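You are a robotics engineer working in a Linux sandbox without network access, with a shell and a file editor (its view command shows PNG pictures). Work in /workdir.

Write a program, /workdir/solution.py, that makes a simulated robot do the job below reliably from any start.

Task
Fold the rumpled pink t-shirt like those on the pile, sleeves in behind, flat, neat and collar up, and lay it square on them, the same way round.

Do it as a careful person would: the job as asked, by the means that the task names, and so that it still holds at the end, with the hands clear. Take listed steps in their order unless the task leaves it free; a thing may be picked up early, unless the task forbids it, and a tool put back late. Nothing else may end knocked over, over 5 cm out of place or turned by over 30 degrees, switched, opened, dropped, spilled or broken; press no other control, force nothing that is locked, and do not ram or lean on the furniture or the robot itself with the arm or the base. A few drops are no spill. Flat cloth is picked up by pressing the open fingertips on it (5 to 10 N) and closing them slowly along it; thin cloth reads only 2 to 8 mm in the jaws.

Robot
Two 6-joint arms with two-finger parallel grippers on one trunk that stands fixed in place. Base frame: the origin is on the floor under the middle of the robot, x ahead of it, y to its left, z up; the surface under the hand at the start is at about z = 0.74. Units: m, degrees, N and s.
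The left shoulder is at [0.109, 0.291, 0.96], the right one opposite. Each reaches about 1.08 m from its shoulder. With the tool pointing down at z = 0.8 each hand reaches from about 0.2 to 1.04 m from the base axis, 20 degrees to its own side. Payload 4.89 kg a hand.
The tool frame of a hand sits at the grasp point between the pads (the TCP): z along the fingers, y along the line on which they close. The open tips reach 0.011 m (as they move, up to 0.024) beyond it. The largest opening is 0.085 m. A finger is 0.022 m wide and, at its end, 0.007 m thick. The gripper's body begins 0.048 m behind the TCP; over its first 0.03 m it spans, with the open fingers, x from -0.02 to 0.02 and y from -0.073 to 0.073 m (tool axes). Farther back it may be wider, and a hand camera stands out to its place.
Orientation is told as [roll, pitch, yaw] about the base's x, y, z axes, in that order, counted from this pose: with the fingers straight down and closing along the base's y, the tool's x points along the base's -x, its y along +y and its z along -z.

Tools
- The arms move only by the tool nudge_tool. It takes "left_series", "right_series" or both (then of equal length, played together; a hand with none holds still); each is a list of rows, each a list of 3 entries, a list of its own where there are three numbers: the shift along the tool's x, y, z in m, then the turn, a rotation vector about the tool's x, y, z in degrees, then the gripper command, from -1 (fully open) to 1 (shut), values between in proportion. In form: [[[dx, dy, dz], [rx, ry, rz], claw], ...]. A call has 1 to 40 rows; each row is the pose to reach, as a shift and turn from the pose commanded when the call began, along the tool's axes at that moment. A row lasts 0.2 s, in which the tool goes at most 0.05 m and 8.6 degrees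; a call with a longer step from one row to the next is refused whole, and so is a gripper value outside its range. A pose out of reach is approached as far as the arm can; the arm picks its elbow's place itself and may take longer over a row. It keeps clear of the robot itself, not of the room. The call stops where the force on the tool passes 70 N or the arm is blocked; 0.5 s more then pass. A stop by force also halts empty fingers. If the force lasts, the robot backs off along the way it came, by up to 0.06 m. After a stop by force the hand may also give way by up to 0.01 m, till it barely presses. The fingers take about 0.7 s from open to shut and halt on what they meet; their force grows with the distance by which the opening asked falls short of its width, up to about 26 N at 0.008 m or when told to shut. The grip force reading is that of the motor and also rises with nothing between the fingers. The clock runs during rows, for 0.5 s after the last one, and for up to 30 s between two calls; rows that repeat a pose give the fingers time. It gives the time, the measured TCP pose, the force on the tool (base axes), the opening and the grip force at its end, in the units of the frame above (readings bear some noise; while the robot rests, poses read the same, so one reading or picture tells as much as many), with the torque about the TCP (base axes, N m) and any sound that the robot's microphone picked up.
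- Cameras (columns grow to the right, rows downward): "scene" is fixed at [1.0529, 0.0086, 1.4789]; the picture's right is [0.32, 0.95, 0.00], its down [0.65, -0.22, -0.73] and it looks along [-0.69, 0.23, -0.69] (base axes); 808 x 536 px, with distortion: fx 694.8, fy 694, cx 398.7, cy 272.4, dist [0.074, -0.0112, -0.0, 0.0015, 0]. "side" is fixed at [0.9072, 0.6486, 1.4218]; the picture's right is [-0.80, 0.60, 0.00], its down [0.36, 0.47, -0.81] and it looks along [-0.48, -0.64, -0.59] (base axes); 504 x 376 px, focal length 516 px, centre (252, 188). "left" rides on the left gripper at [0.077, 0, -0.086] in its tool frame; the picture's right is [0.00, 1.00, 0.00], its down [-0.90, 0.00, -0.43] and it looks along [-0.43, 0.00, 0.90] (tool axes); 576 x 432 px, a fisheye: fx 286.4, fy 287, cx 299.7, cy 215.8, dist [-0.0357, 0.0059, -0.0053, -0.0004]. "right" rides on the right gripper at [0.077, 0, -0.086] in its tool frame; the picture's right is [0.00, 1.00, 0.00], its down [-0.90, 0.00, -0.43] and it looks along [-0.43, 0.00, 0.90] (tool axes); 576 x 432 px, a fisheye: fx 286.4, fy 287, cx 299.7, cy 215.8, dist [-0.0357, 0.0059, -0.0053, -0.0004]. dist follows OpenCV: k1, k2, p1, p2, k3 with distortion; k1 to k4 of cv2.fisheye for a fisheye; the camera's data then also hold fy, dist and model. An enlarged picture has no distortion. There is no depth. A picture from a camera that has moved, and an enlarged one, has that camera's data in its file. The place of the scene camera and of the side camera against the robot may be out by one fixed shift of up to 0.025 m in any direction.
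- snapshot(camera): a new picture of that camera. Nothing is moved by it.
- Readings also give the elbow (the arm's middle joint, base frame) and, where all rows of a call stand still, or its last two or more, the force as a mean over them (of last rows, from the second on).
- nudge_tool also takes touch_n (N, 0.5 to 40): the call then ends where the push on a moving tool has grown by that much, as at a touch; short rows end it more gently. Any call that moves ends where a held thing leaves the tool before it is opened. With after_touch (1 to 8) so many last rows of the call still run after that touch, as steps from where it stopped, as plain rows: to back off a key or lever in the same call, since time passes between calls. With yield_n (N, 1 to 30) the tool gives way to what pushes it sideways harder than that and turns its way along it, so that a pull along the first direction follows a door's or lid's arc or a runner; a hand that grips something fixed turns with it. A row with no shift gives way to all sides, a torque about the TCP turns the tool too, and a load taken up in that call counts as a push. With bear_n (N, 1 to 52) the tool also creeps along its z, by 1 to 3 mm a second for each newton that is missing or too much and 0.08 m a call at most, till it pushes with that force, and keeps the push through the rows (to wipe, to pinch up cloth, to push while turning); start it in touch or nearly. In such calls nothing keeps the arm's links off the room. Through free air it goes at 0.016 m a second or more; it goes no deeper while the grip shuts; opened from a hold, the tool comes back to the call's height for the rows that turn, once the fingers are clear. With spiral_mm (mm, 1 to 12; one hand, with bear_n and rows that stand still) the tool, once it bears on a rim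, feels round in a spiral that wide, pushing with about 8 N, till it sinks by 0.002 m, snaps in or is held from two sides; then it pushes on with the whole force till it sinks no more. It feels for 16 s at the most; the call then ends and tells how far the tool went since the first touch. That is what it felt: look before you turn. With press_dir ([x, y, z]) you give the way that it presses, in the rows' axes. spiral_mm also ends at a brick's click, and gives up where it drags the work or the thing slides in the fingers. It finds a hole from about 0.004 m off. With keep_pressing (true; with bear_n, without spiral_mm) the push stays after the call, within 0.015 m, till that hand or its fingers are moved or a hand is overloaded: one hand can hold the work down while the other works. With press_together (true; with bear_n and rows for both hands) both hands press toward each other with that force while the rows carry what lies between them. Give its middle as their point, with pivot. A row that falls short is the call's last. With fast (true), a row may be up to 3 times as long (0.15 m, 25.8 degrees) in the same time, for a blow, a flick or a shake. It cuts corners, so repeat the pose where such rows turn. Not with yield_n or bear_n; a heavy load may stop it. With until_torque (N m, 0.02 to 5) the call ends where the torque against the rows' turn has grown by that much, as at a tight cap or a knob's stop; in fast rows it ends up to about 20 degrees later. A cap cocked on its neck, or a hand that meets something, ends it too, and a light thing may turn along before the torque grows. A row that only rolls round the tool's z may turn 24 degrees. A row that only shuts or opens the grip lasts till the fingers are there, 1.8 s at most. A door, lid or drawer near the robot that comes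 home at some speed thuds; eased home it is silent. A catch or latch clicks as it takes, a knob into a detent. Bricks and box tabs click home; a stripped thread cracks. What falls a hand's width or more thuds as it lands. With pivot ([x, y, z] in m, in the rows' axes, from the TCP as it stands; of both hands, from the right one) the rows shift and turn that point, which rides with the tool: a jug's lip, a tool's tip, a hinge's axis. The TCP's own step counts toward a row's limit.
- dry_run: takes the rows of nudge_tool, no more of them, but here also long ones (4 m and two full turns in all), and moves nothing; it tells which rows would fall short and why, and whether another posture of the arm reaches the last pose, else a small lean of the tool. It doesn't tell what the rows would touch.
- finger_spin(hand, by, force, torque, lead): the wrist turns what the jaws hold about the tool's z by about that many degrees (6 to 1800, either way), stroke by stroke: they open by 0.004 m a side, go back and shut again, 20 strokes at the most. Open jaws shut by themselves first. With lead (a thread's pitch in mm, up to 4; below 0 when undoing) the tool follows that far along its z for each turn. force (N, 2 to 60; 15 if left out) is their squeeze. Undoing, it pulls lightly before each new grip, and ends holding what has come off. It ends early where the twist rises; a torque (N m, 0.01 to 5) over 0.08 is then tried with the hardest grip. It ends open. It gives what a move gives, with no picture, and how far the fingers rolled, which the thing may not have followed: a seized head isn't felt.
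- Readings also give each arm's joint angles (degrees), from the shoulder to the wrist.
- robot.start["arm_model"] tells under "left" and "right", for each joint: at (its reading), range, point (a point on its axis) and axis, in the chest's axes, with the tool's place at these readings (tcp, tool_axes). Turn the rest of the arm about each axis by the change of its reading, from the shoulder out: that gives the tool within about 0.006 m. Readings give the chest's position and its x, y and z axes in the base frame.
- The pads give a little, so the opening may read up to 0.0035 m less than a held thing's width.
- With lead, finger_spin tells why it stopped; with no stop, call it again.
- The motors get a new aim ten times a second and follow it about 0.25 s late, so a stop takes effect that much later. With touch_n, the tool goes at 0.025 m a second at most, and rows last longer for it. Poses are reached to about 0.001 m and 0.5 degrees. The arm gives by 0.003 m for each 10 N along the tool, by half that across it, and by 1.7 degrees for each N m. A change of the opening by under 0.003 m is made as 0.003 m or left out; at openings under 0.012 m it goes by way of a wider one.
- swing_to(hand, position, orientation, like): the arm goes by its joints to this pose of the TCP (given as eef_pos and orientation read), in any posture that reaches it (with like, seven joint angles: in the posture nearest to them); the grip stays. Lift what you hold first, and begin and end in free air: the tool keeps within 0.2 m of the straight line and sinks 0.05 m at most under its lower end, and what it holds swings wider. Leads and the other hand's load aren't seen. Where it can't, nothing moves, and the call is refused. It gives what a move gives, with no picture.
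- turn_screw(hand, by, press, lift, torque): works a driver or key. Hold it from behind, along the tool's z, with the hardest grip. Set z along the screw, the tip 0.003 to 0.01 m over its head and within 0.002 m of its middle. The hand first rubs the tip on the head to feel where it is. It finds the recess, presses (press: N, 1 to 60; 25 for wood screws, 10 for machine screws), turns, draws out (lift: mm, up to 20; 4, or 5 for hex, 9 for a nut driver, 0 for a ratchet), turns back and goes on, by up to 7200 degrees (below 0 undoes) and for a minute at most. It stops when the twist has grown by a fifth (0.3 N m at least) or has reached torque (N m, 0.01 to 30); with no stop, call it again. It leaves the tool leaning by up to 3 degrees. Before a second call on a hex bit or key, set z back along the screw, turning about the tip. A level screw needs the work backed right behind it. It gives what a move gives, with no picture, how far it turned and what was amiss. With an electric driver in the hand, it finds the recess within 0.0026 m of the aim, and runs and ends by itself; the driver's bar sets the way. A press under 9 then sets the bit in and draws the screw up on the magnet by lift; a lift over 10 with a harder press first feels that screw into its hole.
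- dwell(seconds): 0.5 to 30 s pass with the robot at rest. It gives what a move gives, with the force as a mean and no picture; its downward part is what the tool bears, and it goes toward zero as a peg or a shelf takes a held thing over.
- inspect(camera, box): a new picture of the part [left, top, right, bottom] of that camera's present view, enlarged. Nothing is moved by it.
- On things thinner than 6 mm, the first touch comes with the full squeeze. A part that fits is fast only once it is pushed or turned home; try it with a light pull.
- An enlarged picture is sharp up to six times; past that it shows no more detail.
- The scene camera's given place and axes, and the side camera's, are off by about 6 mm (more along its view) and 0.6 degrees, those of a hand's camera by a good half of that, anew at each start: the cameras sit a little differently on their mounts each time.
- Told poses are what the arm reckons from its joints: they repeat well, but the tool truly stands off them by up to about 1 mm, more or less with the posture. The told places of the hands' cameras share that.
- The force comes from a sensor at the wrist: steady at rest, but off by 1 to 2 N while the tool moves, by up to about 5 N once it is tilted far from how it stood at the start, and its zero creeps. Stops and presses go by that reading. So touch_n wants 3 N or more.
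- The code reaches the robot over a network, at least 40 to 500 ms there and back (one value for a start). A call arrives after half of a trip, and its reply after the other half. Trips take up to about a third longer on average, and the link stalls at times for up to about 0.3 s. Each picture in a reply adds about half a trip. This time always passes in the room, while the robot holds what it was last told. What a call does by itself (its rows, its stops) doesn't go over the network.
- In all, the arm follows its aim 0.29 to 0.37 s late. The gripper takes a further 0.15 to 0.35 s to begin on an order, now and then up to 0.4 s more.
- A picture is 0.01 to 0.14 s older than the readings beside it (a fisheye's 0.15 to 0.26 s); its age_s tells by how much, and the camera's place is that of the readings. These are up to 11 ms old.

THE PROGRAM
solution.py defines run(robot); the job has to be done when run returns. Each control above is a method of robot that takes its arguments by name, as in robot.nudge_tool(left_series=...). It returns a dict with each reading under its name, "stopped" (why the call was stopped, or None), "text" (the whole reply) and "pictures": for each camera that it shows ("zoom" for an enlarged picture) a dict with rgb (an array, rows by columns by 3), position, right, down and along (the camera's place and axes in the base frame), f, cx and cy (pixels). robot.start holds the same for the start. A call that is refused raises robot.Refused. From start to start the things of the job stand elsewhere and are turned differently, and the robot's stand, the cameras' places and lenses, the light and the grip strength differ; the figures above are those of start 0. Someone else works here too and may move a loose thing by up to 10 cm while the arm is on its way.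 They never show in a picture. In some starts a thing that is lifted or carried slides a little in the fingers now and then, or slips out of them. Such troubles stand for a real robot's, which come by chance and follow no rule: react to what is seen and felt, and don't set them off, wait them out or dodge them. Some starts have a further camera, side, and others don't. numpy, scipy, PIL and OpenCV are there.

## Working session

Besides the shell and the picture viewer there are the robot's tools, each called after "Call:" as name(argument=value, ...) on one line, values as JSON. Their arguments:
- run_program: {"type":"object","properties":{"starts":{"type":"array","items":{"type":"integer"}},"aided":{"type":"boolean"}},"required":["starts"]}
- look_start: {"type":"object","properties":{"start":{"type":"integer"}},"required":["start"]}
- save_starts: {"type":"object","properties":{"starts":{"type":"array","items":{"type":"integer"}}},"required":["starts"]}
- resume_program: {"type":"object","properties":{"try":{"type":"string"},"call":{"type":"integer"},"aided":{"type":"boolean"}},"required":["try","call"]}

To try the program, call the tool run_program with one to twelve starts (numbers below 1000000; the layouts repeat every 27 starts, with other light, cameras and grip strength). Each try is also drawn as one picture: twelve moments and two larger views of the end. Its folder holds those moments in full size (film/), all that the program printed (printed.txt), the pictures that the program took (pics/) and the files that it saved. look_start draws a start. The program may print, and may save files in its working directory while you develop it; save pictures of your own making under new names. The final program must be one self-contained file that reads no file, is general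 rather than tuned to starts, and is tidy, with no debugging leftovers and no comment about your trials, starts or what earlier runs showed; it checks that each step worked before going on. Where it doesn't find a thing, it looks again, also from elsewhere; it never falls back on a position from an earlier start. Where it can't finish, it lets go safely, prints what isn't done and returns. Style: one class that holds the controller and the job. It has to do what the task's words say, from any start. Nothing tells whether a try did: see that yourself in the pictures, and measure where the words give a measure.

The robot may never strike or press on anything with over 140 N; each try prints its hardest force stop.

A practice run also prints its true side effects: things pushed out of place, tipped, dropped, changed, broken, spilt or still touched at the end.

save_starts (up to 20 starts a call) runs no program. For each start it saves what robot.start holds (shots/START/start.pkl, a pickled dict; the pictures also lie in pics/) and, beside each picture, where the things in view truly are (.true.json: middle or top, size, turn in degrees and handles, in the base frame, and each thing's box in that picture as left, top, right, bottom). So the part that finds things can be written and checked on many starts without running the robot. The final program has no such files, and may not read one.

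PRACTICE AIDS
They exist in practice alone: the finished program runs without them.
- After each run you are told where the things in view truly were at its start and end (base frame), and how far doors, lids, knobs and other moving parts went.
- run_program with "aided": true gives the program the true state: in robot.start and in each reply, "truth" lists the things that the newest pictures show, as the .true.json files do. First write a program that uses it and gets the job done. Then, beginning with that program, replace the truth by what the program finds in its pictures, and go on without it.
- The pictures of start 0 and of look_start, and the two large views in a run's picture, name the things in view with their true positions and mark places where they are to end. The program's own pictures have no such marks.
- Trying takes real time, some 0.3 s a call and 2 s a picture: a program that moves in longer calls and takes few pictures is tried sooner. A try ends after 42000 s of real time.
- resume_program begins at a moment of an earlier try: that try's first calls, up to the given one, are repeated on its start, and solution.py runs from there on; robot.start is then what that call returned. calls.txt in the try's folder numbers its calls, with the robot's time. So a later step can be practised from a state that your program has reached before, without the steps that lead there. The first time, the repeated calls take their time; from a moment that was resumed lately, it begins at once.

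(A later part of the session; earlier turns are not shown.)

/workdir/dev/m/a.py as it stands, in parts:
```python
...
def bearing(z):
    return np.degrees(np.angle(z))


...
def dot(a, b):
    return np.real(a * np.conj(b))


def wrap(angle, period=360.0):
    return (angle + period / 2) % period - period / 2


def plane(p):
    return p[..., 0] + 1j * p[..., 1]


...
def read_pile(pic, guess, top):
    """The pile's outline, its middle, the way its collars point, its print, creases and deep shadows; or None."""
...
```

```bash
cd /workdir && cat dev/m/c.py
```

```text
    def find_pile(self, top, turn=0):
        """Looks down on the pile, from a second place too if need be."""
        for height, aside in ((0.42, -0.03), (0.56, -0.1)):
            above = self.viewpoint(LEFT, self.pile.mean(), height, aside, turn)
            self.move({LEFT: [dict(self.rise(LEFT), opening=OPEN), dict(pose=above, give=AIMED)]}, 0.5)
            pic = self.picture(LEFT)
            self.debug_pile(pic, top)  #dev
            pile = read_pile(pic, self.pile.mean(), top)
            if pile:
                note("pile", np.round(pile.middle, 4), "axis %.1f" % bearing(pile.axis), len(pile.print), len(pile.creases))  #dev
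                return pile
        raise RuntimeError("the pile is not in sight")

    # ---- Spreading the shirt

    def shortfall(self, places, heights):
        """How far the hands fall short of each of these pairs of places."""
        wish = np.tile([self.pose(hand) for hand in BOTH], (len(places), 1, 1))
        wish[..., :3], wish[..., 4:6] = raised(np.array(places), heights), 0
        poses, _ = self.relax(wish, np.tile(HELD, (len(places), 2, 1)))
        return np.linalg.norm((poses - wish)[..., :3], axis=-1).max(1) - np.minimum(self.room(poses).min(-1), 0)

    def string_out(self, hand):
        """Lifts the shirt with one hand and lays it out in a line; gives the grip for its far tip."""
        other, way, middle = 1 - hand, 1j * self.forward * SIDE[hand], self.centre - 0.02
        top, end = middle - 0.1 * way, middle + 0.2 * way
        yaw = self.pose(hand)[3]
        yaw += np.clip(self.heading(hand, middle) - yaw, -60, 60)
        watch, low = self.viewpoint(other, middle - 0.06 * way, 0.4, 0.12), self.pose(hand)[2]
        self.move({hand: [dict(height=low + 0.003), dict(height=low + 0.02, rows=2), dict(height=low + 0.15),
                          dict(at=top, height=0.52, yaw=yaw, lean=0, give=HELD * [5, 5, 3, 1, 1, 1]), dict(rows=2),
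                          dict(height=0.445), dict(at=(top + end) / 2, height=0.28, rows=3),
                          dict(at=end, height=0.115, rows=3)],
                   other: [dict(opening=OPEN, give=FREE), {}, self.rise(other, 0.18),
                           dict(pose=watch, at=middle - 0.36 * way, height=0.31, give=FREE), {}, {}, {},
                           dict(pose=watch, give=AIMED)]}, 0.45, keep=[hand])
        view = self.see({other: self.picture(other)}, 0.008)
        reach = abs(view.cloth - end) * (dot(view.cloth - end, way) < -0.03) if view else np.zeros(1)
        if reach.max() < 0.16:
            raise RuntimeError("the shirt did not trail out")
        tip = view.cloth[reach.argmax()]
        out = unit(tip - view.cloth[abs(view.cloth - tip) < 0.06].mean())
        return SimpleNamespace(at=tip - 0.025 * out, out=1j * out, play=45)

    def take_heap(self, view):
        """Pinches an outlying part of the shirt, however it lies; gives the hand that holds it."""
        middle = view.cloth.mean()
        spots = view.ring - 0.03 * np.exp(1j * np.angle(view.ring - middle))
        free = (spots.real > 0.02) & (spots.imag > 0.02) & (spots.imag < self.span - 0.035)
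        spots = spots[free & lookup(view.grid, view.mask, spots)]
        for spot in spots[np.argsort(-abs(spots - middle))][:240:20]:
            grip = SimpleNamespace(at=spot, out=1j * unit(spot - middle), play=45)
            cost, hand = min((self.stance({hand: grip}, 0.05)[1] + 10 * abs(spot - plane(self.shoulder(hand))), hand)
                             for hand in BOTH)
            if cost < 20:
                self.pinch({hand: grip}, 0.05, floor=0.003, hover=0.08)
                return hand
        if (view.cloth.imag > self.span).any():
            return self.take_off_pile()
        raise RuntimeError("no part of the shirt is within reach")

    def take_off_pile(self):
        """Pinches the shirt that lies on top of the pile; gives the hand that holds it."""
        grip = SimpleNamespace(at=self.pile.mean() - 0.03j, out=1, play=45)
        self.pinch({LEFT: grip}, 0.05, floor=self.pile_top + 0.003, hover=0.08)
        return LEFT

    def funnel(self, hand):
        """From any hold, passes the shirt on by its lowest tips till two corners are held, and lays it out."""
        for _ in range(2):
            self.pinch({1 - hand: self.string_out(hand)}, 0.05, floor=0.001, hover=0.04, keep=[hand])
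            hand = 1 - hand
        twists = [np.clip(self.heading(hand, self.centre) - self.pose(hand)[3], -30, 30) for hand in BOTH]
        self.spread(twists, 0.37, 0.3, complex(self.near + 0.06, self.mid), -1, stretch=0.11)

    def spread(self, twists, gap, length, finish, draw, across=1j, stretch=0.05, drag=0.04):
        """Hangs the shirt between both hands, pulls it taut and lays it down while drawing it toward `finish`."""
        def pair(point):
            return [point + side * across * gap / 2 for side in SIDE]

        middle, half = (self.place(LEFT) + self.place(RIGHT)) / 2, (self.place(LEFT) - self.place(RIGHT)) / 2
        hold = finish - draw * length
        hold = complex(np.clip(hold.real, self.near + 0.08, self.near + 0.26), hold.imag)
        turn, ways = wrap(bearing(across) - bearing(half)), {}
        for hand in BOTH:
            ways[hand] = [dict(height=self.pose(hand)[2] + 0.07)]
            for share, height in ((0.35, 0.55), (0.7, 0.85), (1, 1)):
                arm = unit(half) * along(share * turn) * (abs(half) + min(1, 2 * share) * (gap / 2 - abs(half)))
                ways[hand].append(dict(at=middle + share * (hold - middle) + SIDE[hand] * arm, lean=0,
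                                       height=height * (length + 0.1), yaw=self.pose(hand)[3] + share * twists[hand]))
        self.move(ways, 0.35, keep=BOTH)
        self.move({hand: [dict(at=self.place(hand) + SIDE[hand] * across * stretch)] for hand in BOTH},
                  0.05, keep=BOTH, touch=3)
        gap = abs(self.place(LEFT) - self.place(RIGHT)) - 0.012
        too_wide = max(0, pair(finish)[LEFT].imag + 0.025 - self.span)
        gap, finish = gap - too_wide, finish - 0.5j * too_wide
        runs = length + drag - np.arange(0, 0.2, 0.02)
        short = self.shortfall([pair(finish - draw * run) for run in runs], length + 0.035)
        run = runs[np.argmin(np.maximum(short, 0.003))]
        note("   gap %.3f run %.3f length %.3f" % (gap, run, length))  #dev
        course = [(run, length + 0.035, 0, 1), (run - 0.04, length - 0.035, 0, 2),
                  (0.05, 0.026, 25, 8), (0, 0.004, 25, 2)]
        self.move({hand: [dict(at=pair(finish - draw * back)[hand], height=height, lean=-lean * draw, rows=rows)
                          for back, height, lean, rows in course] for hand in BOTH}, 0.3, keep=BOTH)
        ends = [self.place(hand) for hand in BOTH]
        self.release({hand: 0.028 * draw for hand in BOTH})
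        return ends

    @staticmethod
    def edge_grips(handles, across=1j):
        """Grips for a left and a right handle, with the twists that turn the held edge into line with the hands."""
        return {hand: SimpleNamespace(at=handle.edge - 0.007 * handle.out, out=handle.out, play=25,
                                      twist=wrap(bearing(-SIDE[hand] * across) - bearing(handle.inward)))
                for hand, handle in enumerate(handles)}

    def take_edge(self, grips):
        """Pinches with both hands; gives the twists that their wrists have room for."""
        self.pinch(grips, 0.042)
        wound = [self.pose(hand)[3] - self.heading(hand, self.centre) for hand in BOTH]
        return [np.clip(wound[hand] + grips[hand].twist, -140, 140) - wound[hand] for hand in BOTH]

    def choose_edge(self, view, lay, face_up, history):
        """Which edge to lift the shirt by, "hem" or "top", and its handles; None if neither lies open."""
        repeats = {"hem": 0.25 * (history[-1:] == ["hem"] and not face_up) + 0.15 * (history[-2:] == ["hem"] * 2),
                   "top": 0.05 + 0.25 * (history[-1:] == ["top"])}
        plans = []
        for edge, course in (("hem", (0.03 + 0j, HEM, HEM.real)), ("top", (COLLAR, TIP, 0.15))):
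            handles = sorted((find_handle(view, lay, side, *course) for side in SIDE), key=lambda h: -h.edge.imag)
            apart = handles[LEFT].edge - handles[RIGHT].edge
            cost = (2 if edge == "hem" else 1) * sum(handle.cost for handle in handles) + repeats[edge]
            cost += (abs(apart) < 0.15) + 0.004 * self.stance(self.edge_grips(handles), 0.042)[1]
            plans.append((cost, edge, handles))
        note("   plans", [(p[1], round(p[0], 3), [np.round(h.point, 3) for h in p[2]]) for p in plans])  #dev
        cost, edge, handles = min(plans, key=lambda plan: plan[0])
        self.debug_lay(lay, handles)  #dev
        return (edge, handles) if cost < 0.8 else (None, None)

    def lift_by_top(self, handles):
        """Hangs the shirt by its shoulders and draws it toward the robot, which lays its hem open."""
        gap = abs(handles[LEFT].point - handles[RIGHT].point) - 0.07
        length = (handles[LEFT].point + handles[RIGHT].point).imag / 2 - 0.02
        self.spread(self.take_edge(self.edge_grips(handles)), gap, length, complex(self.near + 0.062, self.mid), -1)

    def lift_by_hem(self, handles, turn_over):
        """Hangs the shirt by its hem and draws it away from the robot, collar near.

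        To turn it over, it is first laid crosswise, so that each hand can take the other's corner.
        """
        gap, length = abs(handles[LEFT].point - handles[RIGHT].point) - 0.07, COLLAR.imag - 0.018
        if turn_over:
            straight = (plane(self.local([0, 0, 0])) + 0.8 * self.forward).imag
            draw, v = min((1j, min(max(straight, 0.42), self.span - 0.07)),
                          (-1j, max(min(straight, self.span - 0.44), 0.06)), key=lambda end: abs(end[1] - straight))
            across = 1j * draw
            ends = self.spread(self.take_edge(self.edge_grips(handles, across)), gap, length,
                               complex(self.near + 0.18, v), draw, across, drag=0.0)
            view, handles = self.look(), []
            for hand in (RIGHT, LEFT):
                outward = unit(draw + SIDE[hand] * across)
                edge, out = corner_at(view, ends[hand] + 0.025 * outward, outward)
                if abs(edge - ends[hand]) > 0.07:
                    raise RuntimeError("the hem is not where it was laid")
                handles.append(SimpleNamespace(edge=edge, out=out, inward=-SIDE[hand] * across))
        self.spread(self.take_edge(self.edge_grips(handles)), gap, length, complex(self.near + length, self.mid), 1)

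    def lay_flat(self):
        """Works the shirt till it lies flat and face down, collar near; gives the view of it and its frame."""
        history, failures = [], 0
        while failures < 6 and self.state["clock"] < TIME_LIMIT - 110:
            if self.state["clock"] > DEV_LIMIT: break  #dev
            try:
                view = self.search() if self.been_over_pile else self.look()
                if view is None:
                    self.funnel(self.take_off_pile())
                    continue
                fits = [fit_pattern(view, folds) for folds in range(3 if view.area > 0.055 else 0)]
                face_up = len(view.print) > 75
                note("   fits", [round(float(f[0]) * 1000, 1) for f in fits], "area %.3f print %d" % (view.area, len(view.print)), history)  #dev
                if view.area > 0.115 and not face_up and history[-1:] == ["top"]:
                    origin, across, flaw = flat_frame(view, fits[0][1])
                    placed = abs(wrap(bearing(across) - 90)) < 15 and abs(origin + MIDDLE * across - self.centre) < 0.06
                    if placed and flaw < 1.15 + 0.25 * max(0, history.count("hem") - 1):
                        return view, origin, across
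                misfit, lay = min(fits, key=lambda fit: fit[0] + 0.0008 * fit[1].size, default=(np.inf, None))
                edge, handles = self.choose_edge(view, lay, face_up, history) if misfit < 0.012 else (None, None)
                history.append(edge)
                if edge == "hem":
                    corners = laid(lay, PRINT + np.array([0, 0.002, 0.002j]))[0]
                    unfolded = ((corners[2] - corners[0]) / (corners[1] - corners[0] + 1e-9)).imag > 0
                    self.lift_by_hem(handles, face_up and unfolded == (handles[LEFT].point.real > 0))
                elif edge == "top":
                    self.lift_by_top(handles)
                else:
                    self.funnel(self.take_heap(view))
            except TROUBLES as trouble:
                print("Spreading again, as", trouble)
                note("FAILED", trouble)  #dev
                failures += 1
                self.let_go()
        raise RuntimeError("the shirt could not be spread flat")

    # ---- Folding

    def fold_over(self, arcs):
        """Swings the pinched edges over and down; an arc is (start, crease point, goal, twist, final height)."""
        ways = {}
        for hand, (start, crease, goal, twist, floor) in arcs.items():
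            yaw, lag, ways[hand] = self.pose(hand)[3], self.place(hand) - start, []
            for angle in (25, 60, 95, 130, 160, 180):
                swing, share = along(angle), angle / 180
                point = crease + abs(swing.real) * ((start if angle < 90 else goal) - crease)
                ways[hand].append(dict(at=point + lag * max(0, 1 - angle / 50), yaw=yaw + share * twist,
                                       height=0.82 * abs(start - crease) * swing.imag + floor * min(1, 2 * share),
                                       lean=-30 * share * unit(goal - crease), rows=2))
        self.move(ways, 0.24, keep=BOTH)

    def fold_side(self, side, flat, view, origin, across):
        """Folds one side with its sleeve onto the shirt's back; `flat` is the view from before any fold."""
        def half(seen):
            return mirrored((seen.ring - origin) / across, side)

        def on_table(point):
            return origin + mirrored(point, side) * across

        def hem_edge(seen):
            level = extreme(half(seen), 1 - 1j).imag + 0.022
            return complex(half(seen)[abs(half(seen).imag - level) < 0.004].real.max(), level)

        def arc(held, pull, shift, *rest):
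            crease = HEM_CREASE + dot(held - HEM_CREASE, line) * line
            return *(on_table(point + shift) for point in (held, crease, 2 * crease - held + 0.008 + pull)), *rest

        opening, depth, over = 0.038, 0.023, -side * across
        seam, line = unit(TIP - SHOULDER), unit(TOP_CREASE + 0.012 - HEM_CREASE)
        # The outer finger's knuckle needs room between the sleeve and the pile.
        cramped = view.ring[abs(view.ring[:, None] - resample(self.pile, 200)).min(1) < 0.05]
        free = view.ring.imag < cramped.imag.min(initial=self.span - 0.035)
        sleeve = half(view)[(half(view).real > 0.16) & (half(view).imag > 0.2) & free]
        if not len(sleeve):
            raise RuntimeError("a sleeve is hidden")
        tip = sleeve[np.argmin(abs(sleeve - SHOULDER - 0.105 * seam) - 0.5 * sleeve.real)]
        cuff, out = rim_at(view, on_table(tip))
        out = unit(out - over)
        hem = SimpleNamespace(at=on_table(hem_edge(view) + opening / 2 - depth), out=-over)
        top = SimpleNamespace(at=cuff + (opening / 2 - depth) * out, out=out, twist=2 * bearing(-over / out))
        far, near = min((BOTH[::side], BOTH[::-side]), key=lambda hands: self.stance(
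            dict(zip(hands, (hem, top))), opening)[1] + 2 * (hands != BOTH[::side]))
        self.pinch({far: hem, near: top}, opening, steady=True)
        held = SHOULDER + abs(tip - SHOULDER) * seam - depth * mirrored(out / across, side)
        self.fold_over({far: arc(hem_edge(flat) - depth, -0.003j, hem_edge(view) - hem_edge(flat), 0, 0.012),
                        near: arc(held, 0.003j, 0, top.twist, 0.022)})
        # The sleeve is laid down short, then drawn on until the crease is seen to be in its place.
        self.release({far: 0.022 * over}, 0.026, keep=[near])
        self.move({far: [dict(pose=self.viewpoint(far, self.centre, 0.55, 0.2), give=AIMED)]}, 0.6, keep=[near])
        view = self.see({far: self.picture(far)}) or view
        excess = half(view)[abs(half(view).imag - TOP_CREASE.imag) < 0.03].real.max(initial=0) - TOP_CREASE.real
        note("   excess %.3f tip" % excess, np.round(tip, 3), [round(half(view)[abs(half(view).imag - y) < 0.01].real.max(initial=0), 3) for y in np.arange(0.02, 0.41, 0.04)])  #dev
        if excess > 0:
            self.move({near: [dict(at=self.place(near) + (0.012 + 2 * min(excess, 0.03)) * over)]}, 0.1, keep=[near])
        self.release({near: 0.022 * over}, 0.026)
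        view = self.look()
        note("   side", side, [round(half(view)[abs(half(view).imag - y) < 0.01].real.max(initial=0), 3) for y in np.arange(0.02, 0.41, 0.04)])  #dev
        if half(view).real.max() > TOP_CREASE.real + 0.03:
            raise RuntimeError("a side did not fold in")
        return view

    def fold_half(self, view, origin, across):
        """Folds the hem up to the collar; gives the place where the hem lay."""
        opening, depth = 0.046, 0.032
        ring = (view.ring - origin) / across
        chest = ring[abs(ring.imag - 0.33) < 0.05].real
        corners = [mirrored(extreme(mirrored(ring, side), 1 - 1j), side) for side in SIDE]
        hem = np.mean(corners)
        aside = (chest.max() + chest.min()) / 2 - hem.real
        # A shirt that looks short has slack in it, which hangs out when it is lifted.
        crease = max(ring.imag.max(), hem.imag + FULL_LENGTH) - FOLDED_LENGTH
        grips, arcs = {}, {}
        for hand, corner in enumerate(corners):
            out = mirrored(along(-45), SIDE[hand])
            held = corner - depth * out
            goal = complex(held.real + aside + 0.002 * SIDE[hand], 2 * crease - held.imag - 0.014)
            grips[hand] = SimpleNamespace(at=origin + (held + opening / 2 * out) * across, out=out * across,
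                                          lean=-5 * out * across)
            points = held, complex(held.real + aside / 2, crease), goal
            arcs[hand] = *(origin + point * across for point in points), -25 * SIDE[hand], 0.024
        self.pinch(grips, opening, floor=0.0005, steady=True)
        self.fold_over(arcs)
        self.release({hand: 0.03j * across for hand in BOTH}, 0.026)
        return origin + hem * across

    # ---- Laying it on the pile

    @staticmethod
    def measure_packet(view, axis):
        """The middle of the folded shirt's fold, the way from its collar to there, its length and the fold's width."""
        def section(level):
            right, left = np.percentile(z.imag[abs(z.real - level) < 0.015], [2, 98])
            return complex(level, (right + left) / 2), left - right + 0.004

        for _ in range(2):
            z = view.cloth / axis
            first, last = z.real.min(), np.percentile(z.real, 97) + 0.006
            if abs(last - first - FOLDED_LENGTH) > 0.04:
                raise RuntimeError("the shirt did not fold in half")
            (chest, _), (waist, width) = section(first + 0.055), section(last - 0.04)
            fold, axis = complex(last, waist.imag) * axis, axis * unit(waist - chest)
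        note("packet", np.round(fold, 4), "axis %.1f size %.3f %.3f extent %.3f %.3f" % (bearing(axis), last - first, width, np.ptp(z.real), np.ptp(z.imag)))  #dev
        if abs(np.ptp(z.imag) - FOLDED_WIDTH) > 0.045:
            raise RuntimeError("the folded shirt is out of shape")
        return fold, axis, last - first, width

    def lift_packet(self, fold, axis, holds, depth, hang):
        """Pinches the folded shirt at its fold and lets it hang; a hold is a place along the fold and a lean."""
        opening = 0.056
        self.pinch({hand: SimpleNamespace(at=fold + (aside - depth + opening / 2) * axis, out=axis, play=8,
                                          lean=(pitch - 15) * axis, yaw=bearing(axis) + 90)
                    for hand, (aside, pitch) in holds.items()}, opening, floor=0.0005, steady=True)
        course = (0.015, 0.035, -10), (0.6 * hang, hang, 0), (0.6 * hang, hang + self.pile_top + 0.04, 0)
        self.move({hand: [dict(at=fold + (aside - depth - back) * axis, height=height, lean=(pitch + lean) * axis,
                               give=CARRIED, rows=2) for back, height, lean in course]
                   for hand, (aside, pitch) in holds.items()}, 0.24, keep=holds)

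    def measure_pile(self):
        """The pile as the left camera shows it, and by how much that camera misplaces things.

        That error turns with the hand, so a second look with the hand turned tells it.
        """
        pile, yaw = self.find_pile(self.pile_top), self.pose(LEFT)[3]
        self.set_pile(pile.ring)
        turned = self.find_pile(self.pile_top, turn=135)
        error = (pile.middle - turned.middle) / (1 - along(self.pose(LEFT)[3] - yaw))
        self.pile_top = self.touch_down(LEFT, pile.middle, 0.05)
        note("pile top %.4f error" % self.pile_top, np.round(error, 4))  #dev
        return pile, error if abs(error) < 0.015 else 0j

    def put_on_pile(self, hem, axis):
        """Lifts the folded shirt by its fold and lays it on the pile, collar first, which turns it face up."""
        def over_pile(hand, ahead, height, lean):
            aside, pitch = holds[hand]
            point = middle + (aside + depth - length / 2 + ahead * (1 - short / hang)) * aim
            return dict(at=point, height=self.pile_top + height, yaw=bearing(aim) + 90, lean=(pitch + lean) * aim,
                        give=CARRIED, rows=2)

        pile, error = self.measure_pile()
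        fold, axis, length, width = self.measure_packet(self.look(), axis)
        if abs(self.pile.mean() - pile.ring.mean()) > 0.01:
            return self.put_on_pile(hem, axis)
        # All the cloth that was not folded over hangs below the hands, however short it looks on the table.
        length = max(length, min(FULL_LENGTH + 0.012 - dot(hem - fold, axis), FOLDED_LENGTH + 0.025))
        # The aim allows for the shirt settling a little ahead of its place and turned to the left.
        aim = pile.axis * along(-2.5)
        middle = pile.middle - error - (0.002 + 0.005j) * aim
        depth = 0.034
        hang, lane = length - depth, max(width / 2 - 0.024, 0.058)
        holds = {LEFT: (1j * lane, 5j), RIGHT: (-1j * lane, 30j)}
        # At a far pile the hands lean more and stop short; at a very far one the left hand works alone.
        strain = abs(middle + (length / 2 - 1j * lane) * aim - plane(self.shoulder(RIGHT))) - REACH
        if strain > 0.035:
            holds, strain, aim = {LEFT: (0j, 0j)}, -0.01, pile.axis
            middle = pile.middle - error - 0.002 * aim
        short = max(0, 1.3 * strain)
        self.lift_packet(fold + dot(self.skew - error, axis) * axis, axis, holds, depth, hang)
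        # The fingers end pointing along the shirt, as far as there is room behind them.
        leans = np.array([45, 30, 15, 0])
        wish = np.array([[self.waypoint(self.pose(hand), **over_pile(hand, 0.004, 0.03, lean) if hand in holds else {})
                          for hand in BOTH] for lean in leans])
        ends, cost = self.relax(wish, np.tile(CARRIED, (len(leans), 2, 1)))
        best = np.argmin(cost - leans / 15)
        first = np.interp(strain, [-0.035, 0.015], [leans[best] / 2, 52])
        last = np.minimum(8 - ends[best, :, 5], leans[best])
        note("   hands", len(holds), "lean", leans[best], np.round(last), "short %.3f" % abs(short), "skew", np.round(self.skew, 4))  #dev
        self.been_over_pile = True
        self.move({hand: [dict(over_pile(hand, hang, hang + 0.035, first), rows=12),
                          dict(over_pile(hand, hang, hang + 0.015, first), rows=3)] for hand in holds},
                  0.24, keep=holds)
        self.move({hand: [over_pile(hand, ahead, max(ahead, 0.03), tilt)
                          for ahead, tilt in np.linspace([hang - 0.004, first], [0.004, last[hand]], 6)]
                   for hand in holds}, 0.24, keep=holds)
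        try:
            self.release({hand: -0.042 * aim for hand in holds}, 0.034)
        except RuntimeError:
            self.let_go()
        return pile

    def check_table(self):
        """Takes the right hand back over the place of work; raises if the shirt still lies there."""
        self.move({RIGHT: [dict(pose=self.viewpoint(RIGHT, self.centre, 0.55, 0.2), give=FREE)]}, 0.5)
        view = self.see({RIGHT: self.picture(RIGHT)})
        if view and view.area > 0.02:
            raise RuntimeError("the shirt is not on the pile")

    def pat_down(self, pile):
        """Presses the shirt on the pile flat with the open fingertips, from its fold toward its collar."""
        spots = pile.middle + pile.axis * np.array([-0.085 - 0.025j, -0.085 + 0.015j, -0.03 + 0.015j,
                                                    -0.03 - 0.025j, 0.04 - 0.025j, 0.04 + 0.015j])
        low, high = self.pile_top + 0.012, self.pile_top + 0.06
        self.move({LEFT: [dict(at=spots[0], height=high + 0.06, yaw=bearing(pile.axis), lean=0, opening=OPEN)]}, 0.3)
        pats = [[dict(at=spot, height=high), dict(height=low, rows=2), dict(rows=2), dict(height=high)]
                for spot in spots]
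        self.move({LEFT: sum(pats, []) + [dict(height=high + 0.1)]}, 0.24)

    def check_pile(self, before):
        """Compares the top of the pile with how it looked before; raises if the shirt does not match it."""
        after = self.find_pile(self.pile_top + 0.028)
        ways = before.axis * np.array([1, 1j, -1, -1j])
        beyond = max(dot(after.ring, way).max() - dot(before.ring, way).max() for way in ways)
        # The collar's seams look like creases, so only deep shadows count at that end.
        creases = (dot(after.creases - before.middle, before.axis) < 0.03).sum()
        curls = (dot(after.shadows - before.middle, before.axis) > 0.04).sum()
        note("beyond %.3f creases %d area %.2f" % (beyond, creases, len(after.print) / max(1, len(before.print))), np.round((after.print.mean() - before.print.mean()) / before.axis, 3))  #dev
        self.debug_end(before)  #dev
        # While there is time to start again, less overhang is accepted than the job allows.
        if beyond > np.interp(self.state["clock"], [TIME_LIMIT / 2, TIME_LIMIT - ATTEMPT_TIME], [0.017, 0.025]):
            raise RuntimeError("the shirt overhangs the pile")
        if creases > 85 or curls > 15 or len(after.print) < 0.65 * len(before.print):
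            raise RuntimeError("the shirt does not lie smooth on the pile")
        if len(before.print) > 200 and abs(after.print.mean() - before.print.mean() - 0.011 * before.axis) > 0.03:
            raise RuntimeError("the shirt does not lie square on the pile")

    # ---- The job

    def let_go(self):
        """Lays down whatever is held, at the place of work, and opens the hands."""
        holding = [hand for hand in BOTH if self.holds(hand) and self.pose(hand)[2] > 0.03]
        if holding:
            with suppress(*TROUBLES):
                self.string_out(holding[0])
        with suppress(*TROUBLES):
            self.move({hand: [dict(opening=max(self.opening[hand], 0.04), give=FIXED), self.rise(hand, 0.2)]
                       for hand in BOTH})

    def attempt(self):
        if self.pile is None:
            self.survey()
            self.feel_table()
        flat, origin, across = self.lay_flat()
        view = flat
        for side in (-1, 1):
            view = self.fold_side(side, flat, view, origin, across)
        hem = self.fold_half(view, origin, across)
        pile = self.put_on_pile(hem, -1j * across)
        self.check_table()
        with suppress(RuntimeError):
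            self.pat_down(pile)
        self.check_pile(pile)

    def run(self):
        for attempts_left in (3, 2, 1, 0):
            try:
                self.attempt()
                print("The shirt lies folded on the pile.")
                return
            except TROUBLES as trouble:
                note("FAILED", trouble, "" if type(trouble) is RuntimeError else traceback.format_exc())  #dev
                self.let_go()
                if self.state["clock"] > DEV_LIMIT - 60: return  #dev
                if not attempts_left or self.state["clock"] > TIME_LIMIT - ATTEMPT_TIME:
                    print("Not done: the shirt is not folded neatly on the pile, as", trouble)
                    return
                print("Starting again, as", trouble)


def run(robot):
    ShirtFolder(robot).run()
```

```bash
cd /workdir && cat dev/rep.py; echo ------; cat dev/rep2.py; echo ------; cat dev/fin3.py; echo -----; cat dev/fake3.py; ls runs | tail -40; nproc
```

```text
"""Replays the second side fold's pinch on recorded pictures."""
import sys,json,glob,numpy as np,cv2; sys.path.insert(0,'/workdir/dev')
src=open('/workdir/dev/fake3.py').read(); exec(src[:src.index('    def snapshot')])
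np.set_printoptions(legacy='1.25',suppress=True,precision=3,linewidth=200)
def raw(f):
    p=json.load(open(f)); p['rgb']=cv2.imread(f[:-4]+'png')[...,::-1].copy(); return p
def setup(r):
    n=int(r.split('start')[1]); F=Fake(n%27); S=m.ShirtFolder(F)
    def pic(k):
        f=glob.glob(r+'/pics/%03d_*.json'%k)[0]; p=raw(f)
        return dict(p,position=S.local(p['position']),**{a:np.asarray(p[a])@S.axes for a in ('right','down','along')})
    assert S.read_table([pic(2),pic(3)])
    return F,S,pic
if __name__=='__main__':
    r=sys.argv[1]; F,S,pic=setup(r); a,b=map(int,sys.argv[2:4])
    if len(sys.argv)>4:
        S.set_pile(m.read_pile(pic(int(sys.argv[4])),S.pile.mean(),.042).ring)
    print('span',S.span,'mid',S.mid,'near',S.near)
    flat=S.see({0:pic(a),1:pic(a+1)}); o,ac,fl=m.flat_frame(flat,m.fit_pattern(flat,0)[1]); print(o,m.bearing(ac),fl,'left-most',flat.ring.imag.max())
    view=S.see({0:pic(b),1:pic(b+1)})
    S.move({h:[dict(pose=S.viewpoint(h,S.centre,.55,.2),give=m.AIMED)] for h in m.BOTH},.6)
    g=m.make_grid(0j,.5+.85j,.001); im=m.top_view(pic(b),g.at,.004).copy()
    px=lambda z:(int((z.imag)*1000),int(z.real*1000))
    cv2.polylines(im,[np.array([px(z) for z in S.pile])],True,(0,255,0),1)
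    def pinch(grips,opening,**k):
        st,cost=S.stance(grips,opening); print(grips,'\n',st,cost,'\n',S.room(st))
        for h in m.BOTH:
            balls,radii,_=m.arm_model(m.SIDE[h],S.shoulder(h),st[h])
            for q,rr in list(zip(balls,radii))[:10]:
                print(h,q,rr); cv2.circle(im,px(complex(*q[:2])),int(rr*1000),(255,255,0) if q[2]<.05 else (0,0,255),1)
        raise RuntimeError
    S.pinch=pinch
    try: S.fold_side(1,flat,view,o,ac)
    except RuntimeError: pass
    cv2.imwrite('/workdir/pics/a.png',im[::-1,::-1,::-1])
------
import sys; sys.path.insert(0,'/workdir/dev')
from rep import *
r='runs/022_start275396'; F,S,pic=setup(r); S.set_pile(m.read_pile(pic(145),S.pile.mean(),.042).ring)
F.st.update({'left_eef_pos':[0.7413,-0.0528,0.8431],'left_orientation':[13.0,-16.1,68.0],'left_joint angles':[29.5,70.1,0.0,21.0,75.7,103.8,101.2],
 'right_eef_pos':[0.6334,-0.0508,0.8441],'right_orientation':[28.5,7.7,-41.6],'right_joint angles':[13.7,31.5,0.0,108.9,160.9,68.3,61.1]})
S.state=F.st; S.opening=[.03,.03]
if __name__=='__main__':
    ways={h:[dict(S.rise(h),opening=m.OPEN),dict(pose=S.viewpoint(h,S.centre,.55,.2),give=m.AIMED)] for h in m.BOTH}
    rows=np.concatenate([[[S.pose(h) for h in m.BOTH]],S.plan(ways,.6)])
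    for q in rows: R=S.room(q); print(q[0],q[1],'arms %.3f min %.3f'%(R[-1],R.min()))
    fine=np.concatenate([np.linspace(a,b,6,endpoint=False) for a,b in zip(rows,rows[1:])]); print(S.room(fine)[:,-1])
------
"""Final piles of runs of the final build, in the frame of the pile as seen before."""
import sys,glob,json,numpy as np,cv2; sys.path.insert(0,'/workdir/dev'); from mont import mont; from stages import m
def load(f):
    p=json.load(open(f)); p={k:np.array(v) if isinstance(v,list) else v for k,v in p.items()}; p['position']=p['position']-[0,0,.74]; p['rgb']=cv2.imread(f[:-4]+'png')[...,::-1].copy(); return p
ims=[]
for r in sys.argv[1:]:
    n=int(r.split('start')[1]); T=[t for f in glob.glob('shots/%d/pics/*.true.json'%(n%27)) for t in json.load(open(f))['things'] if t['name'].startswith('folded') and t['centre'][2]>.76][0]; pc=complex(*T['centre'][:2])
    P=[load(f) for f in sorted(glob.glob(r+'/pics/*_left.json'))]; P=[p for p in P[1:] if abs(p['position'][2]-.42)<.03]; I=[i for i in range(1,len(P)-1) if m.dot(m.plane(P[i]['right']),m.plane(P[i-1]['right']))<-.2 and m.dot(m.plane(P[i]['right']),m.plane(P[i+1]['right']))<-.2]
    for k in [i-1 for i in I]:
        b=m.read_pile(P[k],pc,.042); a=m.read_pile(P[k+2],pc,.068); g=m.make_grid(-.16-.14j,.16+.14j,.001)
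        ways=b.axis*np.array([1,1j,-1,-1j])
        print(n,'beyond far/left/near/right',[round(1000*(m.dot(a.ring,w).max()-m.dot(b.ring,w).max())) for w in ways],'print shift',np.round(1000*(a.print.mean()-b.print.mean())/b.axis))
        im=m.top_view(P[k+2],b.middle+b.axis*(g.at+.004),.055).copy()
        for e,col in ((0,(0,255,0)),(15,(255,255,0)),(25,(255,0,0))): cv2.rectangle(im,(140-94-e,160-114-e),(140+94+e,160+114+e),col,1)
        im=im[::-1,::-1,::-1].copy(); cv2.putText(im,str(n),(2,14),0,.5,(0,255,255)); ims.append(im)
mont([ims[i:i+5] for i in range(0,len(ims),5)],'/workdir/pics/a.png',400)
-----
"""Kinematic stand-in with drawn pictures and scripted shirt states."""
import sys,os,json,glob,copy,pickle,time,importlib.util,numpy as np,cv2
from scipy.spatial.transform import Rotation as Ro
sp=importlib.util.spec_from_file_location('sol','/workdir/solution.py'); m=importlib.util.module_from_spec(sp); sp.loader.exec_module(m)
DOWN=m.DOWN
KNOWN={0:.44-.184j,1:.496-.128j,13:.492-.228j,14:.592-.276j,16:.258-.086j,2:.536-.328j,22:.192-.324j,25:.296-.324j,3:.281-.326j,4:.492-.524j,6:.436-.328j,9:.288-.324j}
RING=m.whole(m.HEM,m.ARMPIT,m.CUFF,m.TIP,m.SHOULDER,m.COLLAR,m.NECK)
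def rect(c,ax,l,w): return c+ax*np.array([l+1j*w,l-1j*w,-l-1j*w,-l+1j*w])/2
class Fake:
    class Refused(Exception): pass
    def __init__(s,n):
        s.start=pickle.load(open(f'/workdir/shots/{n}/start.pkl','rb')); s.st=copy.deepcopy(s.start); s.st['pictures']={}
        for f in glob.glob(f'/workdir/shots/{n}/pics/*.true.json'):
            for t in json.load(open(f))['things']:
                if t['name']=='folded pink t-shirt' and t['centre'][2]>0.76: s.pc,s.pa=complex(*t['centre'][:2]),m.along(t['yaw']+90)
                if t['name']=='pink t-shirt': s.heap=complex(*t['centre'][:2])
        s.turn=m.along(-45) if n==16 else 1
        s.o=KNOWN.get(n, s.pc-(.175+.70j))
        s.shirt=[rect(s.heap,m.along(20),.2,.1),rect(s.heap,m.along(70),.16,.09)]; s.white=None
        s.yaw={h:s.st[h+'_orientation'][2] for h in m.NAMES}; s.cpu=0
        r,c=np.mgrid[:432,:576]; P=s.start['pictures']['left']; z=(c-P['cx'])/P['f']+1j*(r-P['cy'])/P['fy']
        t=np.linspace(0,1.4,200); a=np.interp(abs(z),t*np.polyval([*P['dist'][::-1],1],t*t),t); z=z/np.maximum(abs(z),1e-9)*np.sin(a)
        s.rays=np.stack([z.real,z.imag,np.cos(a)],-1); s.P=P
    def R(s,h): return Ro.from_euler('xyz',s.st[h+'_orientation'],degrees=True).as_matrix()@DOWN
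    def nudge_tool(s,left_series=None,right_series=None,fast=False,touch_n=None):
        s.st['stopped']=None; s.st['text']=''
        if left_series and right_series: assert len(left_series)==len(right_series)
        for k,(h,rows) in enumerate((('left',left_series),('right',right_series))):
            if not rows: continue
            assert len(rows)<=40
            json.dumps(rows)
            p=np.zeros(3); r=Ro.identity(); R=s.R(h); p0=np.array(s.st[h+'_eef_pos'])
            for d,rv,c in rows:
                q=Ro.from_rotvec(rv,degrees=True)
                assert np.linalg.norm(np.array(d)-p)<=(0.15 if fast else 0.05),(d,p)
                assert np.degrees((r.inv()*q).magnitude())<=(25.8 if fast else 8.6)
                p=np.array(d); r=q
                s.yaw[h]+=m.wrap(Ro.from_matrix(R@r.as_matrix()@DOWN).as_euler('ZXY',degrees=True)[0]-s.yaw[h])
            e=p0+R@p
            if touch_n:
                s.st['stopped']='changed by'
                if e[2]<p0[2]-.02: e[2]=.7625+(.042 if abs(m.plane(e)-s.pc)<.1 else 0)
            s.st[h+'_eef_pos']=e.tolist()
            s.st[h+'_orientation']=Ro.from_matrix(R@r.as_matrix()@DOWN).as_euler('xyz',degrees=True).tolist()
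            s.st[h+'_grip_width']=max(0.003,(1-c)/2*0.085); n=len(rows)
            hd=m.bearing(m.plane(e)-.06-.42j*m.SIDE[k]); s.st[h+'_joint angles']=[-hd*m.SIDE[k],0,0,0,0,0,(s.yaw[h]-hd)*m.SIDE[k]]
        s.st['clock']+=0.2*n+0.8
        return copy.deepcopy(s.st)
    def snapshot(s,camera):
        if camera=='scene': return dict(s.st,pictures={camera:s.start['pictures'][camera]})
        R=s.R(camera); A=np.array([R@[0,1,0],R@[-.9036,0,-.4284],R@[-.4284,0,.9036]]); pos=s.st[camera+'_eef_pos']+R@m.CAMERA
        d=s.rays@A; g=m.make_grid(-.3-1.2j,1.6+1.4j,.002) if not hasattr(s,'g') else s.g; s.g=g
        rgb=np.full((432,576,3),(120,100,70),'u1')
        for polys,z,col in (([s.o+s.turn*np.array([0,.8,.8+1.4j,1.4j])],.74,(130,165,210)),(s.shirt,.744,(245,150,165)),(s.white or [],.744,(240,240,245)),
                            ([rect(s.pc,s.pa,.229,.189)],.772,(245,150,165)),([rect(s.pc-.06*s.pa,s.pa,.08,.07)],.772,(240,240,245))):
            hit=m.plane(pos+d*((z-pos[2])/np.minimum(d[...,2:],-.01)))
            for p in polys: rgb[m.lookup(g,m.fill(g,p),hit)]=col
        return dict(s.st,pictures={camera:dict(s.P,rgb=rgb,position=pos,right=A[0],down=A[1],along=A[2])})
def test(n):
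    f=Fake(n); S=m.ShirtFolder(f); W=lambda z:m.plane(S.origin)+z*m.plane(S.axes[:,0])
    def wrapf(name,before=None,after=None):
        g=getattr(S,name)
        def w(*a,**k):
            if before: before(*a,**k)
            r=g(*a,**k)
            if after: after(r,*a,**k)
            return r
        setattr(S,name,w)
    def string(hand):
        way=1j*S.forward*m.SIDE[hand]; f.shirt=[W(rect(S.centre-.02+.02*way,way,.36,.07))]
    wrapf('string_out',string)
    st=dict(k=0,up=True)
    def spread(ends,twists,gap,length,finish,draw,across=1j,**k):
        st['k']+=1; f.white=None; dense=m.resample(RING,200)
        if st['k']==1:
            lay=np.array([[S.near+.05,S.mid,0.75,2.4,0.0]]); z=m.laid(lay,dense)[0]; z+=S.near+.03-z.real.min(); f.shirt=[W(m.hull(z))]
            P=m.PATTERN; pts=P.grid.at[P.off_cloth==0]; z=m.laid(lay,pts)[0]; z+=S.near+.03-z.real.min()
            mask=np.zeros(S.grid.at.shape,bool); i=((z-S.grid.low)/.002); mask[i.real.astype(int),i.imag.astype(int).clip(0,460)]=1
            f.shirt=[W(m.outline(S.grid,m.solid(m.grown(mask,1),2)))]
        elif draw==-1 and length<.39:
            z=dense.real+1j*np.minimum(dense.imag,.36) if st['up'] else RING; T=lambda z:W(finish+(z-.36j)*1j); f.shirt=[T(z)]; st['T']=T; st['ring']=RING.copy(); f.white=[T(rect(.24j,1,.08,.05))] if st['up'] else None
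        else:
            T=lambda z:W(finish+(z-.018j)*1j*draw); f.shirt=[T(RING)]; st['T']=T; st['ring']=RING.copy()
            if draw!=1: st['up']=not st['up']
            f.white=[T(rect(.24j,1,.08,.05))] if st['up'] and draw==1 else None
    wrapf('spread',after=spread)
    def fold(r,arcs):
        st['f']=st.get('f',0)+1; z=m.resample(st['ring'],300)
        z={1:np.maximum(z.real,-.08-.05*z.imag)+1j*z.imag,2:np.minimum(z.real,.08+.05*z.imag)+1j*z.imag,3:z.real+1j*np.maximum(z.imag,.202)}[(st['f']-1)%3+1]
        st['ring']=z; f.shirt=[st['T'](z)]
    wrapf('fold_over',after=fold)
    wrapf('check_table',lambda:setattr(f,'shirt',[]))
    t=time.process_time(); S.run(); print(n,'clock %.0f cpu %.0f'%(f.st['clock'],time.process_time()-t),flush=True)
if __name__=='__main__':
    for n in sys.argv[1:]:
        d='/tmp/fake/'+n; os.system(f'rm -rf {d}; mkdir -p {d}'); os.chdir(d)
        try: test(int(n))
        except Exception:
            import traceback; print(n,traceback.format_exc()[-900:])
019_start149669
019_start236181
019_start419979
019_start426546
019_start475834
019_start510344
019_start522577
019_start667123
019_start684729
019_start822511
019_start863034
020_start159721
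020_start206607
020_start209700
020_start248339
020_start294544
020_start326705
020_start396214
020_start486758
020_start606370
020_start746727
020_start74747
020_start755177
021_start206607
022_start114875
022_start167958
022_start240397
022_start275396
022_start353028
022_start437054
022_start456324
022_start503452
022_start592251
022_start638613
022_start68794
022_start818207
023_start353028
024_start275396
025_start275396
026_start275396
2
```

```bash
cd /workdir && python3 dev/rep2.py; sed -n 160,176p runs/022_start275396/calls.txt | cut -c1-260
```

```text
[ 0.247  0.135  0.073 71.663 16.501 12.482  0.03 ] [  0.147   0.139   0.072 -45.761  -8.746  28.22    0.03 ] arms 0.011 min 0.009
[ 0.247  0.135  0.09  77.891 15.229 11.649  0.085] [  0.146   0.14    0.09  -41.738  -5.862  31.464   0.085] arms 0.006 min 0.006
[ 0.248  0.199  0.161 63.826 10.063 12.596  0.085] [  0.16    0.124   0.163 -35.242  -4.144  24.487   0.085] arms 0.007 min 0.007
[ 0.249  0.264  0.233 42.871  7.195  8.158  0.085] [  0.174   0.107   0.235 -24.516  -4.145  18.15    0.085] arms 0.009 min 0.009
[ 0.249  0.328  0.304 25.293  3.811  5.318  0.085] [  0.189   0.091   0.308 -13.625  -2.886  11.88    0.085] arms 0.108 min 0.063
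[0.25  0.392 0.376 8.646 0.033 2.666 0.085] [ 0.203  0.075  0.381 -2.813 -1.302  5.953  0.085] arms 0.176 min 0.064
[ 0.251  0.456  0.447 -7.586 -3.91   0.103  0.085] [0.217 0.059 0.453 7.965 0.416 0.187 0.085] arms 0.249 min 0.037
[ 0.011  0.01   0.01   0.01   0.009  0.008  0.006 -0.002 -0.006 -0.007 -0.003  0.005  0.007 -0.008 -0.02  -0.025 -0.019 -0.006  0.009  0.025  0.042  0.058  0.075  0.091  0.108  0.12   0.131  0.141
  0.153  0.164  0.176  0.188  0.2    0.212  0.224  0.237]
160 402.1 s nudge_tool
161 404.8 s nudge_tool
162 408.2 s nudge_tool
163 408.6 s snapshot
164 409.1 s snapshot
165 413.2 s nudge_tool
166 415.9 s nudge_tool
167 419.8 s nudge_tool
168 421.2 s nudge_tool
169 425.7 s nudge_tool
170 427.7 s nudge_tool
171 429.5 s nudge_tool
172 431.8 s nudge_tool
173 433.2 s nudge_tool
174 435.4 s nudge_tool
175 435.7 s snapshot
176 436.3 s snapshot
```

```bash
cd /workdir && cat > dev/pang.py <<'E'
"""Print's turn before and after."""
import sys,glob,json,numpy as np,cv2; sys.path.insert(0,'/workdir/dev'); from mont import mont; from stages import m
def load(f):
    p=json.load(open(f)); p={k:np.array(v) if isinstance(v,list) else v for k,v in p.items()}; p['position']=p['position']-[0,0,.74]; p['rgb']=cv2.imread(f[:-4]+'png')[...,::-1].copy(); return p
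def pairs(r):
    n=int(r.split('start')[1]); T=[t for f in glob.glob('shots/%d/pics/*.true.json'%(n%27)) for t in json.load(open(f))['things'] if t['name'].startswith('folded') and t['centre'][2]>.76][0]; pc=complex(*T['centre'][:2])
    P=[load(f) for f in sorted(glob.glob(r+'/pics/*_left.json'))]; P=[p for p in P[1:] if abs(p['position'][2]-.42)<.03]; I=[i for i in range(1,len(P)-1) if m.dot(m.plane(P[i]['right']),m.plane(P[i-1]['right']))<-.2 and m.dot(m.plane(P[i]['right']),m.plane(P[i+1]['right']))<-.2]
    for k in [i-1 for i in I]:
        yield n,P[k],P[k+2],m.read_pile(P[k],pc,.042),m.read_pile(P[k+2],pc,.068)
def mom(z):
    d=z-z.mean(); s=(d*d).mean(); return m.bearing(s)/2, abs(s)/(abs(d)**2).mean()
if __name__=='__main__':
  for r in sys.argv[1:]:
    for n,p,q,b,a in pairs(r):
        (t0,e0),(t1,e1)=mom(b.print),mom(a.print)
        print(r[5:8],n,'print n',len(b.print),len(a.print),'ecc %.2f %.2f'%(e0,e1),'before vs axis %.1f'%m.wrap(t0-m.bearing(b.axis),90),'turn %.1f'%m.wrap(t1-t0,180),'outline turn %.1f'%m.wrap(m.bearing(a.axis/b.axis),90))
E
python3 dev/pang.py runs/018_* runs/019_* runs/020_* runs/022_*
```

```text
018 176716 print n 1340 1263 ecc 0.48 0.48 before vs axis 31.0 turn 0.5 outline turn -0.7
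018 275276 print n 1301 1299 ecc 0.48 0.44 before vs axis 29.9 turn 11.4 outline turn 0.4
018 275497 print n 1220 1140 ecc 0.48 0.49 before vs axis 30.5 turn 4.6 outline turn -1.5
018 294046 print n 1345 1287 ecc 0.48 0.52 before vs axis 30.4 turn 4.3 outline turn 3.7
018 361413 print n 1271 1244 ecc 0.47 0.48 before vs axis 30.6 turn -1.7 outline turn 2.8
018 395402 print n 1367 1274 ecc 0.47 0.49 before vs axis 29.4 turn 2.0 outline turn 0.0
018 609145 print n 1189 1115 ecc 0.47 0.54 before vs axis 32.5 turn 4.1 outline turn 1.8
018 635118 print n 1310 1228 ecc 0.47 0.49 before vs axis 30.7 turn -0.5 outline turn -0.3
018 684266 print n 1258 1162 ecc 0.48 0.51 before vs axis 33.1 turn -0.1 outline turn 0.0
018 912441 print n 1380 1311 ecc 0.47 0.41 before vs axis 32.5 turn -6.4 outline turn -1.7
018 912441 print n 1323 1286 ecc 0.47 0.48 before vs axis 31.5 turn -1.7 outline turn 0.6
018 917826 print n 1300 1181 ecc 0.47 0.53 before vs axis 32.2 turn 5.1 outline turn 1.6
018 962755 print n 1497 1345 ecc 0.48 0.47 before vs axis 33.0 turn -0.7 outline turn 0.6
019 101488 print n 1273 1201 ecc 0.47 0.47 before vs axis 31.4 turn -0.1 outline turn 0.0
019 149669 print n 1247 1196 ecc 0.47 0.46 before vs axis 30.8 turn -2.3 outline turn -2.4
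019 236181 print n 1370 1595 ecc 0.47 0.45 before vs axis 32.0 turn -1.0 outline turn -3.3
019 419979 print n 1423 1433 ecc 0.47 0.44 before vs axis 31.1 turn 1.7 outline turn -2.1
019 426546 print n 1374 1309 ecc 0.47 0.48 before vs axis 32.9 turn 4.9 outline turn 0.0
019 475834 print n 1353 1332 ecc 0.47 0.40 before vs axis 31.2 turn 6.2 outline turn 0.0
019 510344 print n 1268 1182 ecc 0.46 0.46 before vs axis 31.5 turn -0.9 outline turn 1.0
019 522577 print n 1414 1237 ecc 0.47 0.46 before vs axis 31.7 turn -3.7 outline turn 0.8
019 522577 print n 1424 1392 ecc 0.47 0.48 before vs axis 32.0 turn 3.0 outline turn 1.6
019 667123 print n 1356 1246 ecc 0.47 0.44 before vs axis 32.3 turn -2.3 outline turn 0.0
019 684729 print n 1260 1224 ecc 0.47 0.50 before vs axis 30.7 turn 5.1 outline turn 2.7
019 684729 print n 1303 1161 ecc 0.47 0.51 before vs axis 31.7 turn -2.0 outline turn -2.1
019 822511 print n 1260 1140 ecc 0.46 0.49 before vs axis 32.3 turn -0.8 outline turn 0.0
019 863034 print n 1205 1114 ecc 0.47 0.51 before vs axis 31.0 turn 5.0 outline turn 1.0
020 159721 print n 1416 1323 ecc 0.47 0.47 before vs axis 30.4 turn -1.2 outline turn -6.0
020 159721 print n 1409 1270 ecc 0.48 0.49 before vs axis 32.5 turn 4.5 outline turn -2.3
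020 206607 print n 1302 0 ecc 0.47 nan before vs axis 32.6 turn nan outline turn -1.6
020 206607 print n 1358 1351 ecc 0.46 0.47 before vs axis 32.9 turn -1.1 outline turn -1.5
020 209700 print n 1306 1278 ecc 0.47 0.46 before vs axis 32.0 turn 1.1 outline turn 0.0
020 248339 print n 1338 1276 ecc 0.48 0.44 before vs axis 29.9 turn 4.9 outline turn 1.3
020 294544 print n 1283 1261 ecc 0.47 0.49 before vs axis 31.5 turn 3.7 outline turn 3.7
020 326705 print n 1233 1103 ecc 0.47 0.49 before vs axis 32.7 turn 5.1 outline turn 0.0
020 396214 print n 1272 1211 ecc 0.47 0.50 before vs axis 31.7 turn 0.4 outline turn 0.6
020 486758 print n 1318 1312 ecc 0.47 0.45 before vs axis 30.6 turn -0.6 outline turn -1.2
020 606370 print n 1202 1135 ecc 0.47 0.47 before vs axis 30.8 turn 2.8 outline turn 2.5
020 746727 print n 1344 1285 ecc 0.47 0.44 before vs axis 31.6 turn 0.7 outline turn -3.1
020 74747 print n 1187 1142 ecc 0.47 0.51 before vs axis 32.2 turn 3.0 outline turn 1.2
020 755177 print n 1339 1192 ecc 0.47 0.49 before vs axis 30.4 turn 2.0 outline turn 0.0
022 114875 print n 1303 1170 ecc 0.46 0.52 before vs axis 31.1 turn 0.4 outline turn 0.1
022 167958 print n 1321 1188 ecc 0.47 0.48 before vs axis 31.1 turn -2.2 outline turn 2.7
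022 240397 print n 1309 1242 ecc 0.47 0.48 before vs axis 31.8 turn 6.1 outline turn -1.5
022 275396 print n 1275 1206 ecc 0.47 0.46 before vs axis 31.2 turn 0.9 outline turn -4.5
022 275396 print n 1327 1222 ecc 0.47 0.46 before vs axis 31.1 turn 0.6 outline turn -1.0
022 353028 print n 1335 1071 ecc 0.47 0.57 before vs axis 30.8 turn 25.3 outline turn 2.3
022 437054 print n 1233 1179 ecc 0.46 0.50 before vs axis 32.6 turn -1.4 outline turn 2.2
022 456324 print n 1338 1256 ecc 0.47 0.44 before vs axis 31.1 turn -3.5 outline turn -1.7
022 503452 print n 1366 1282 ecc 0.47 0.45 before vs axis 31.4 turn 1.3 outline turn -1.1
022 592251 print n 1389 1313 ecc 0.47 0.51 before vs axis 31.4 turn -0.5 outline turn 0.4
022 638613 print n 1325 1189 ecc 0.48 0.52 before vs axis 30.2 turn 5.8 outline turn 1.2
022 638613 print n 1318 1233 ecc 0.47 0.51 before vs axis 30.5 turn -0.1 outline turn -4.5
022 68794 print n 1215 1097 ecc 0.47 0.48 before vs axis 31.5 turn 4.2 outline turn 1.2
022 818207 print n 1293 1300 ecc 0.47 0.46 before vs axis 30.8 turn -2.4 outline turn 1.9/workdir/dev/pang.py:11: RuntimeWarning: Mean of empty slice.
  d=z-z.mean(); s=(d*d).mean(); return m.bearing(s)/2, abs(s)/(abs(d)**2).mean()
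numpy/_core/_methods.py:144: RuntimeWarning: invalid value encountered in scalar divide
  ret = ret.dtype.type(ret / rcount)
```

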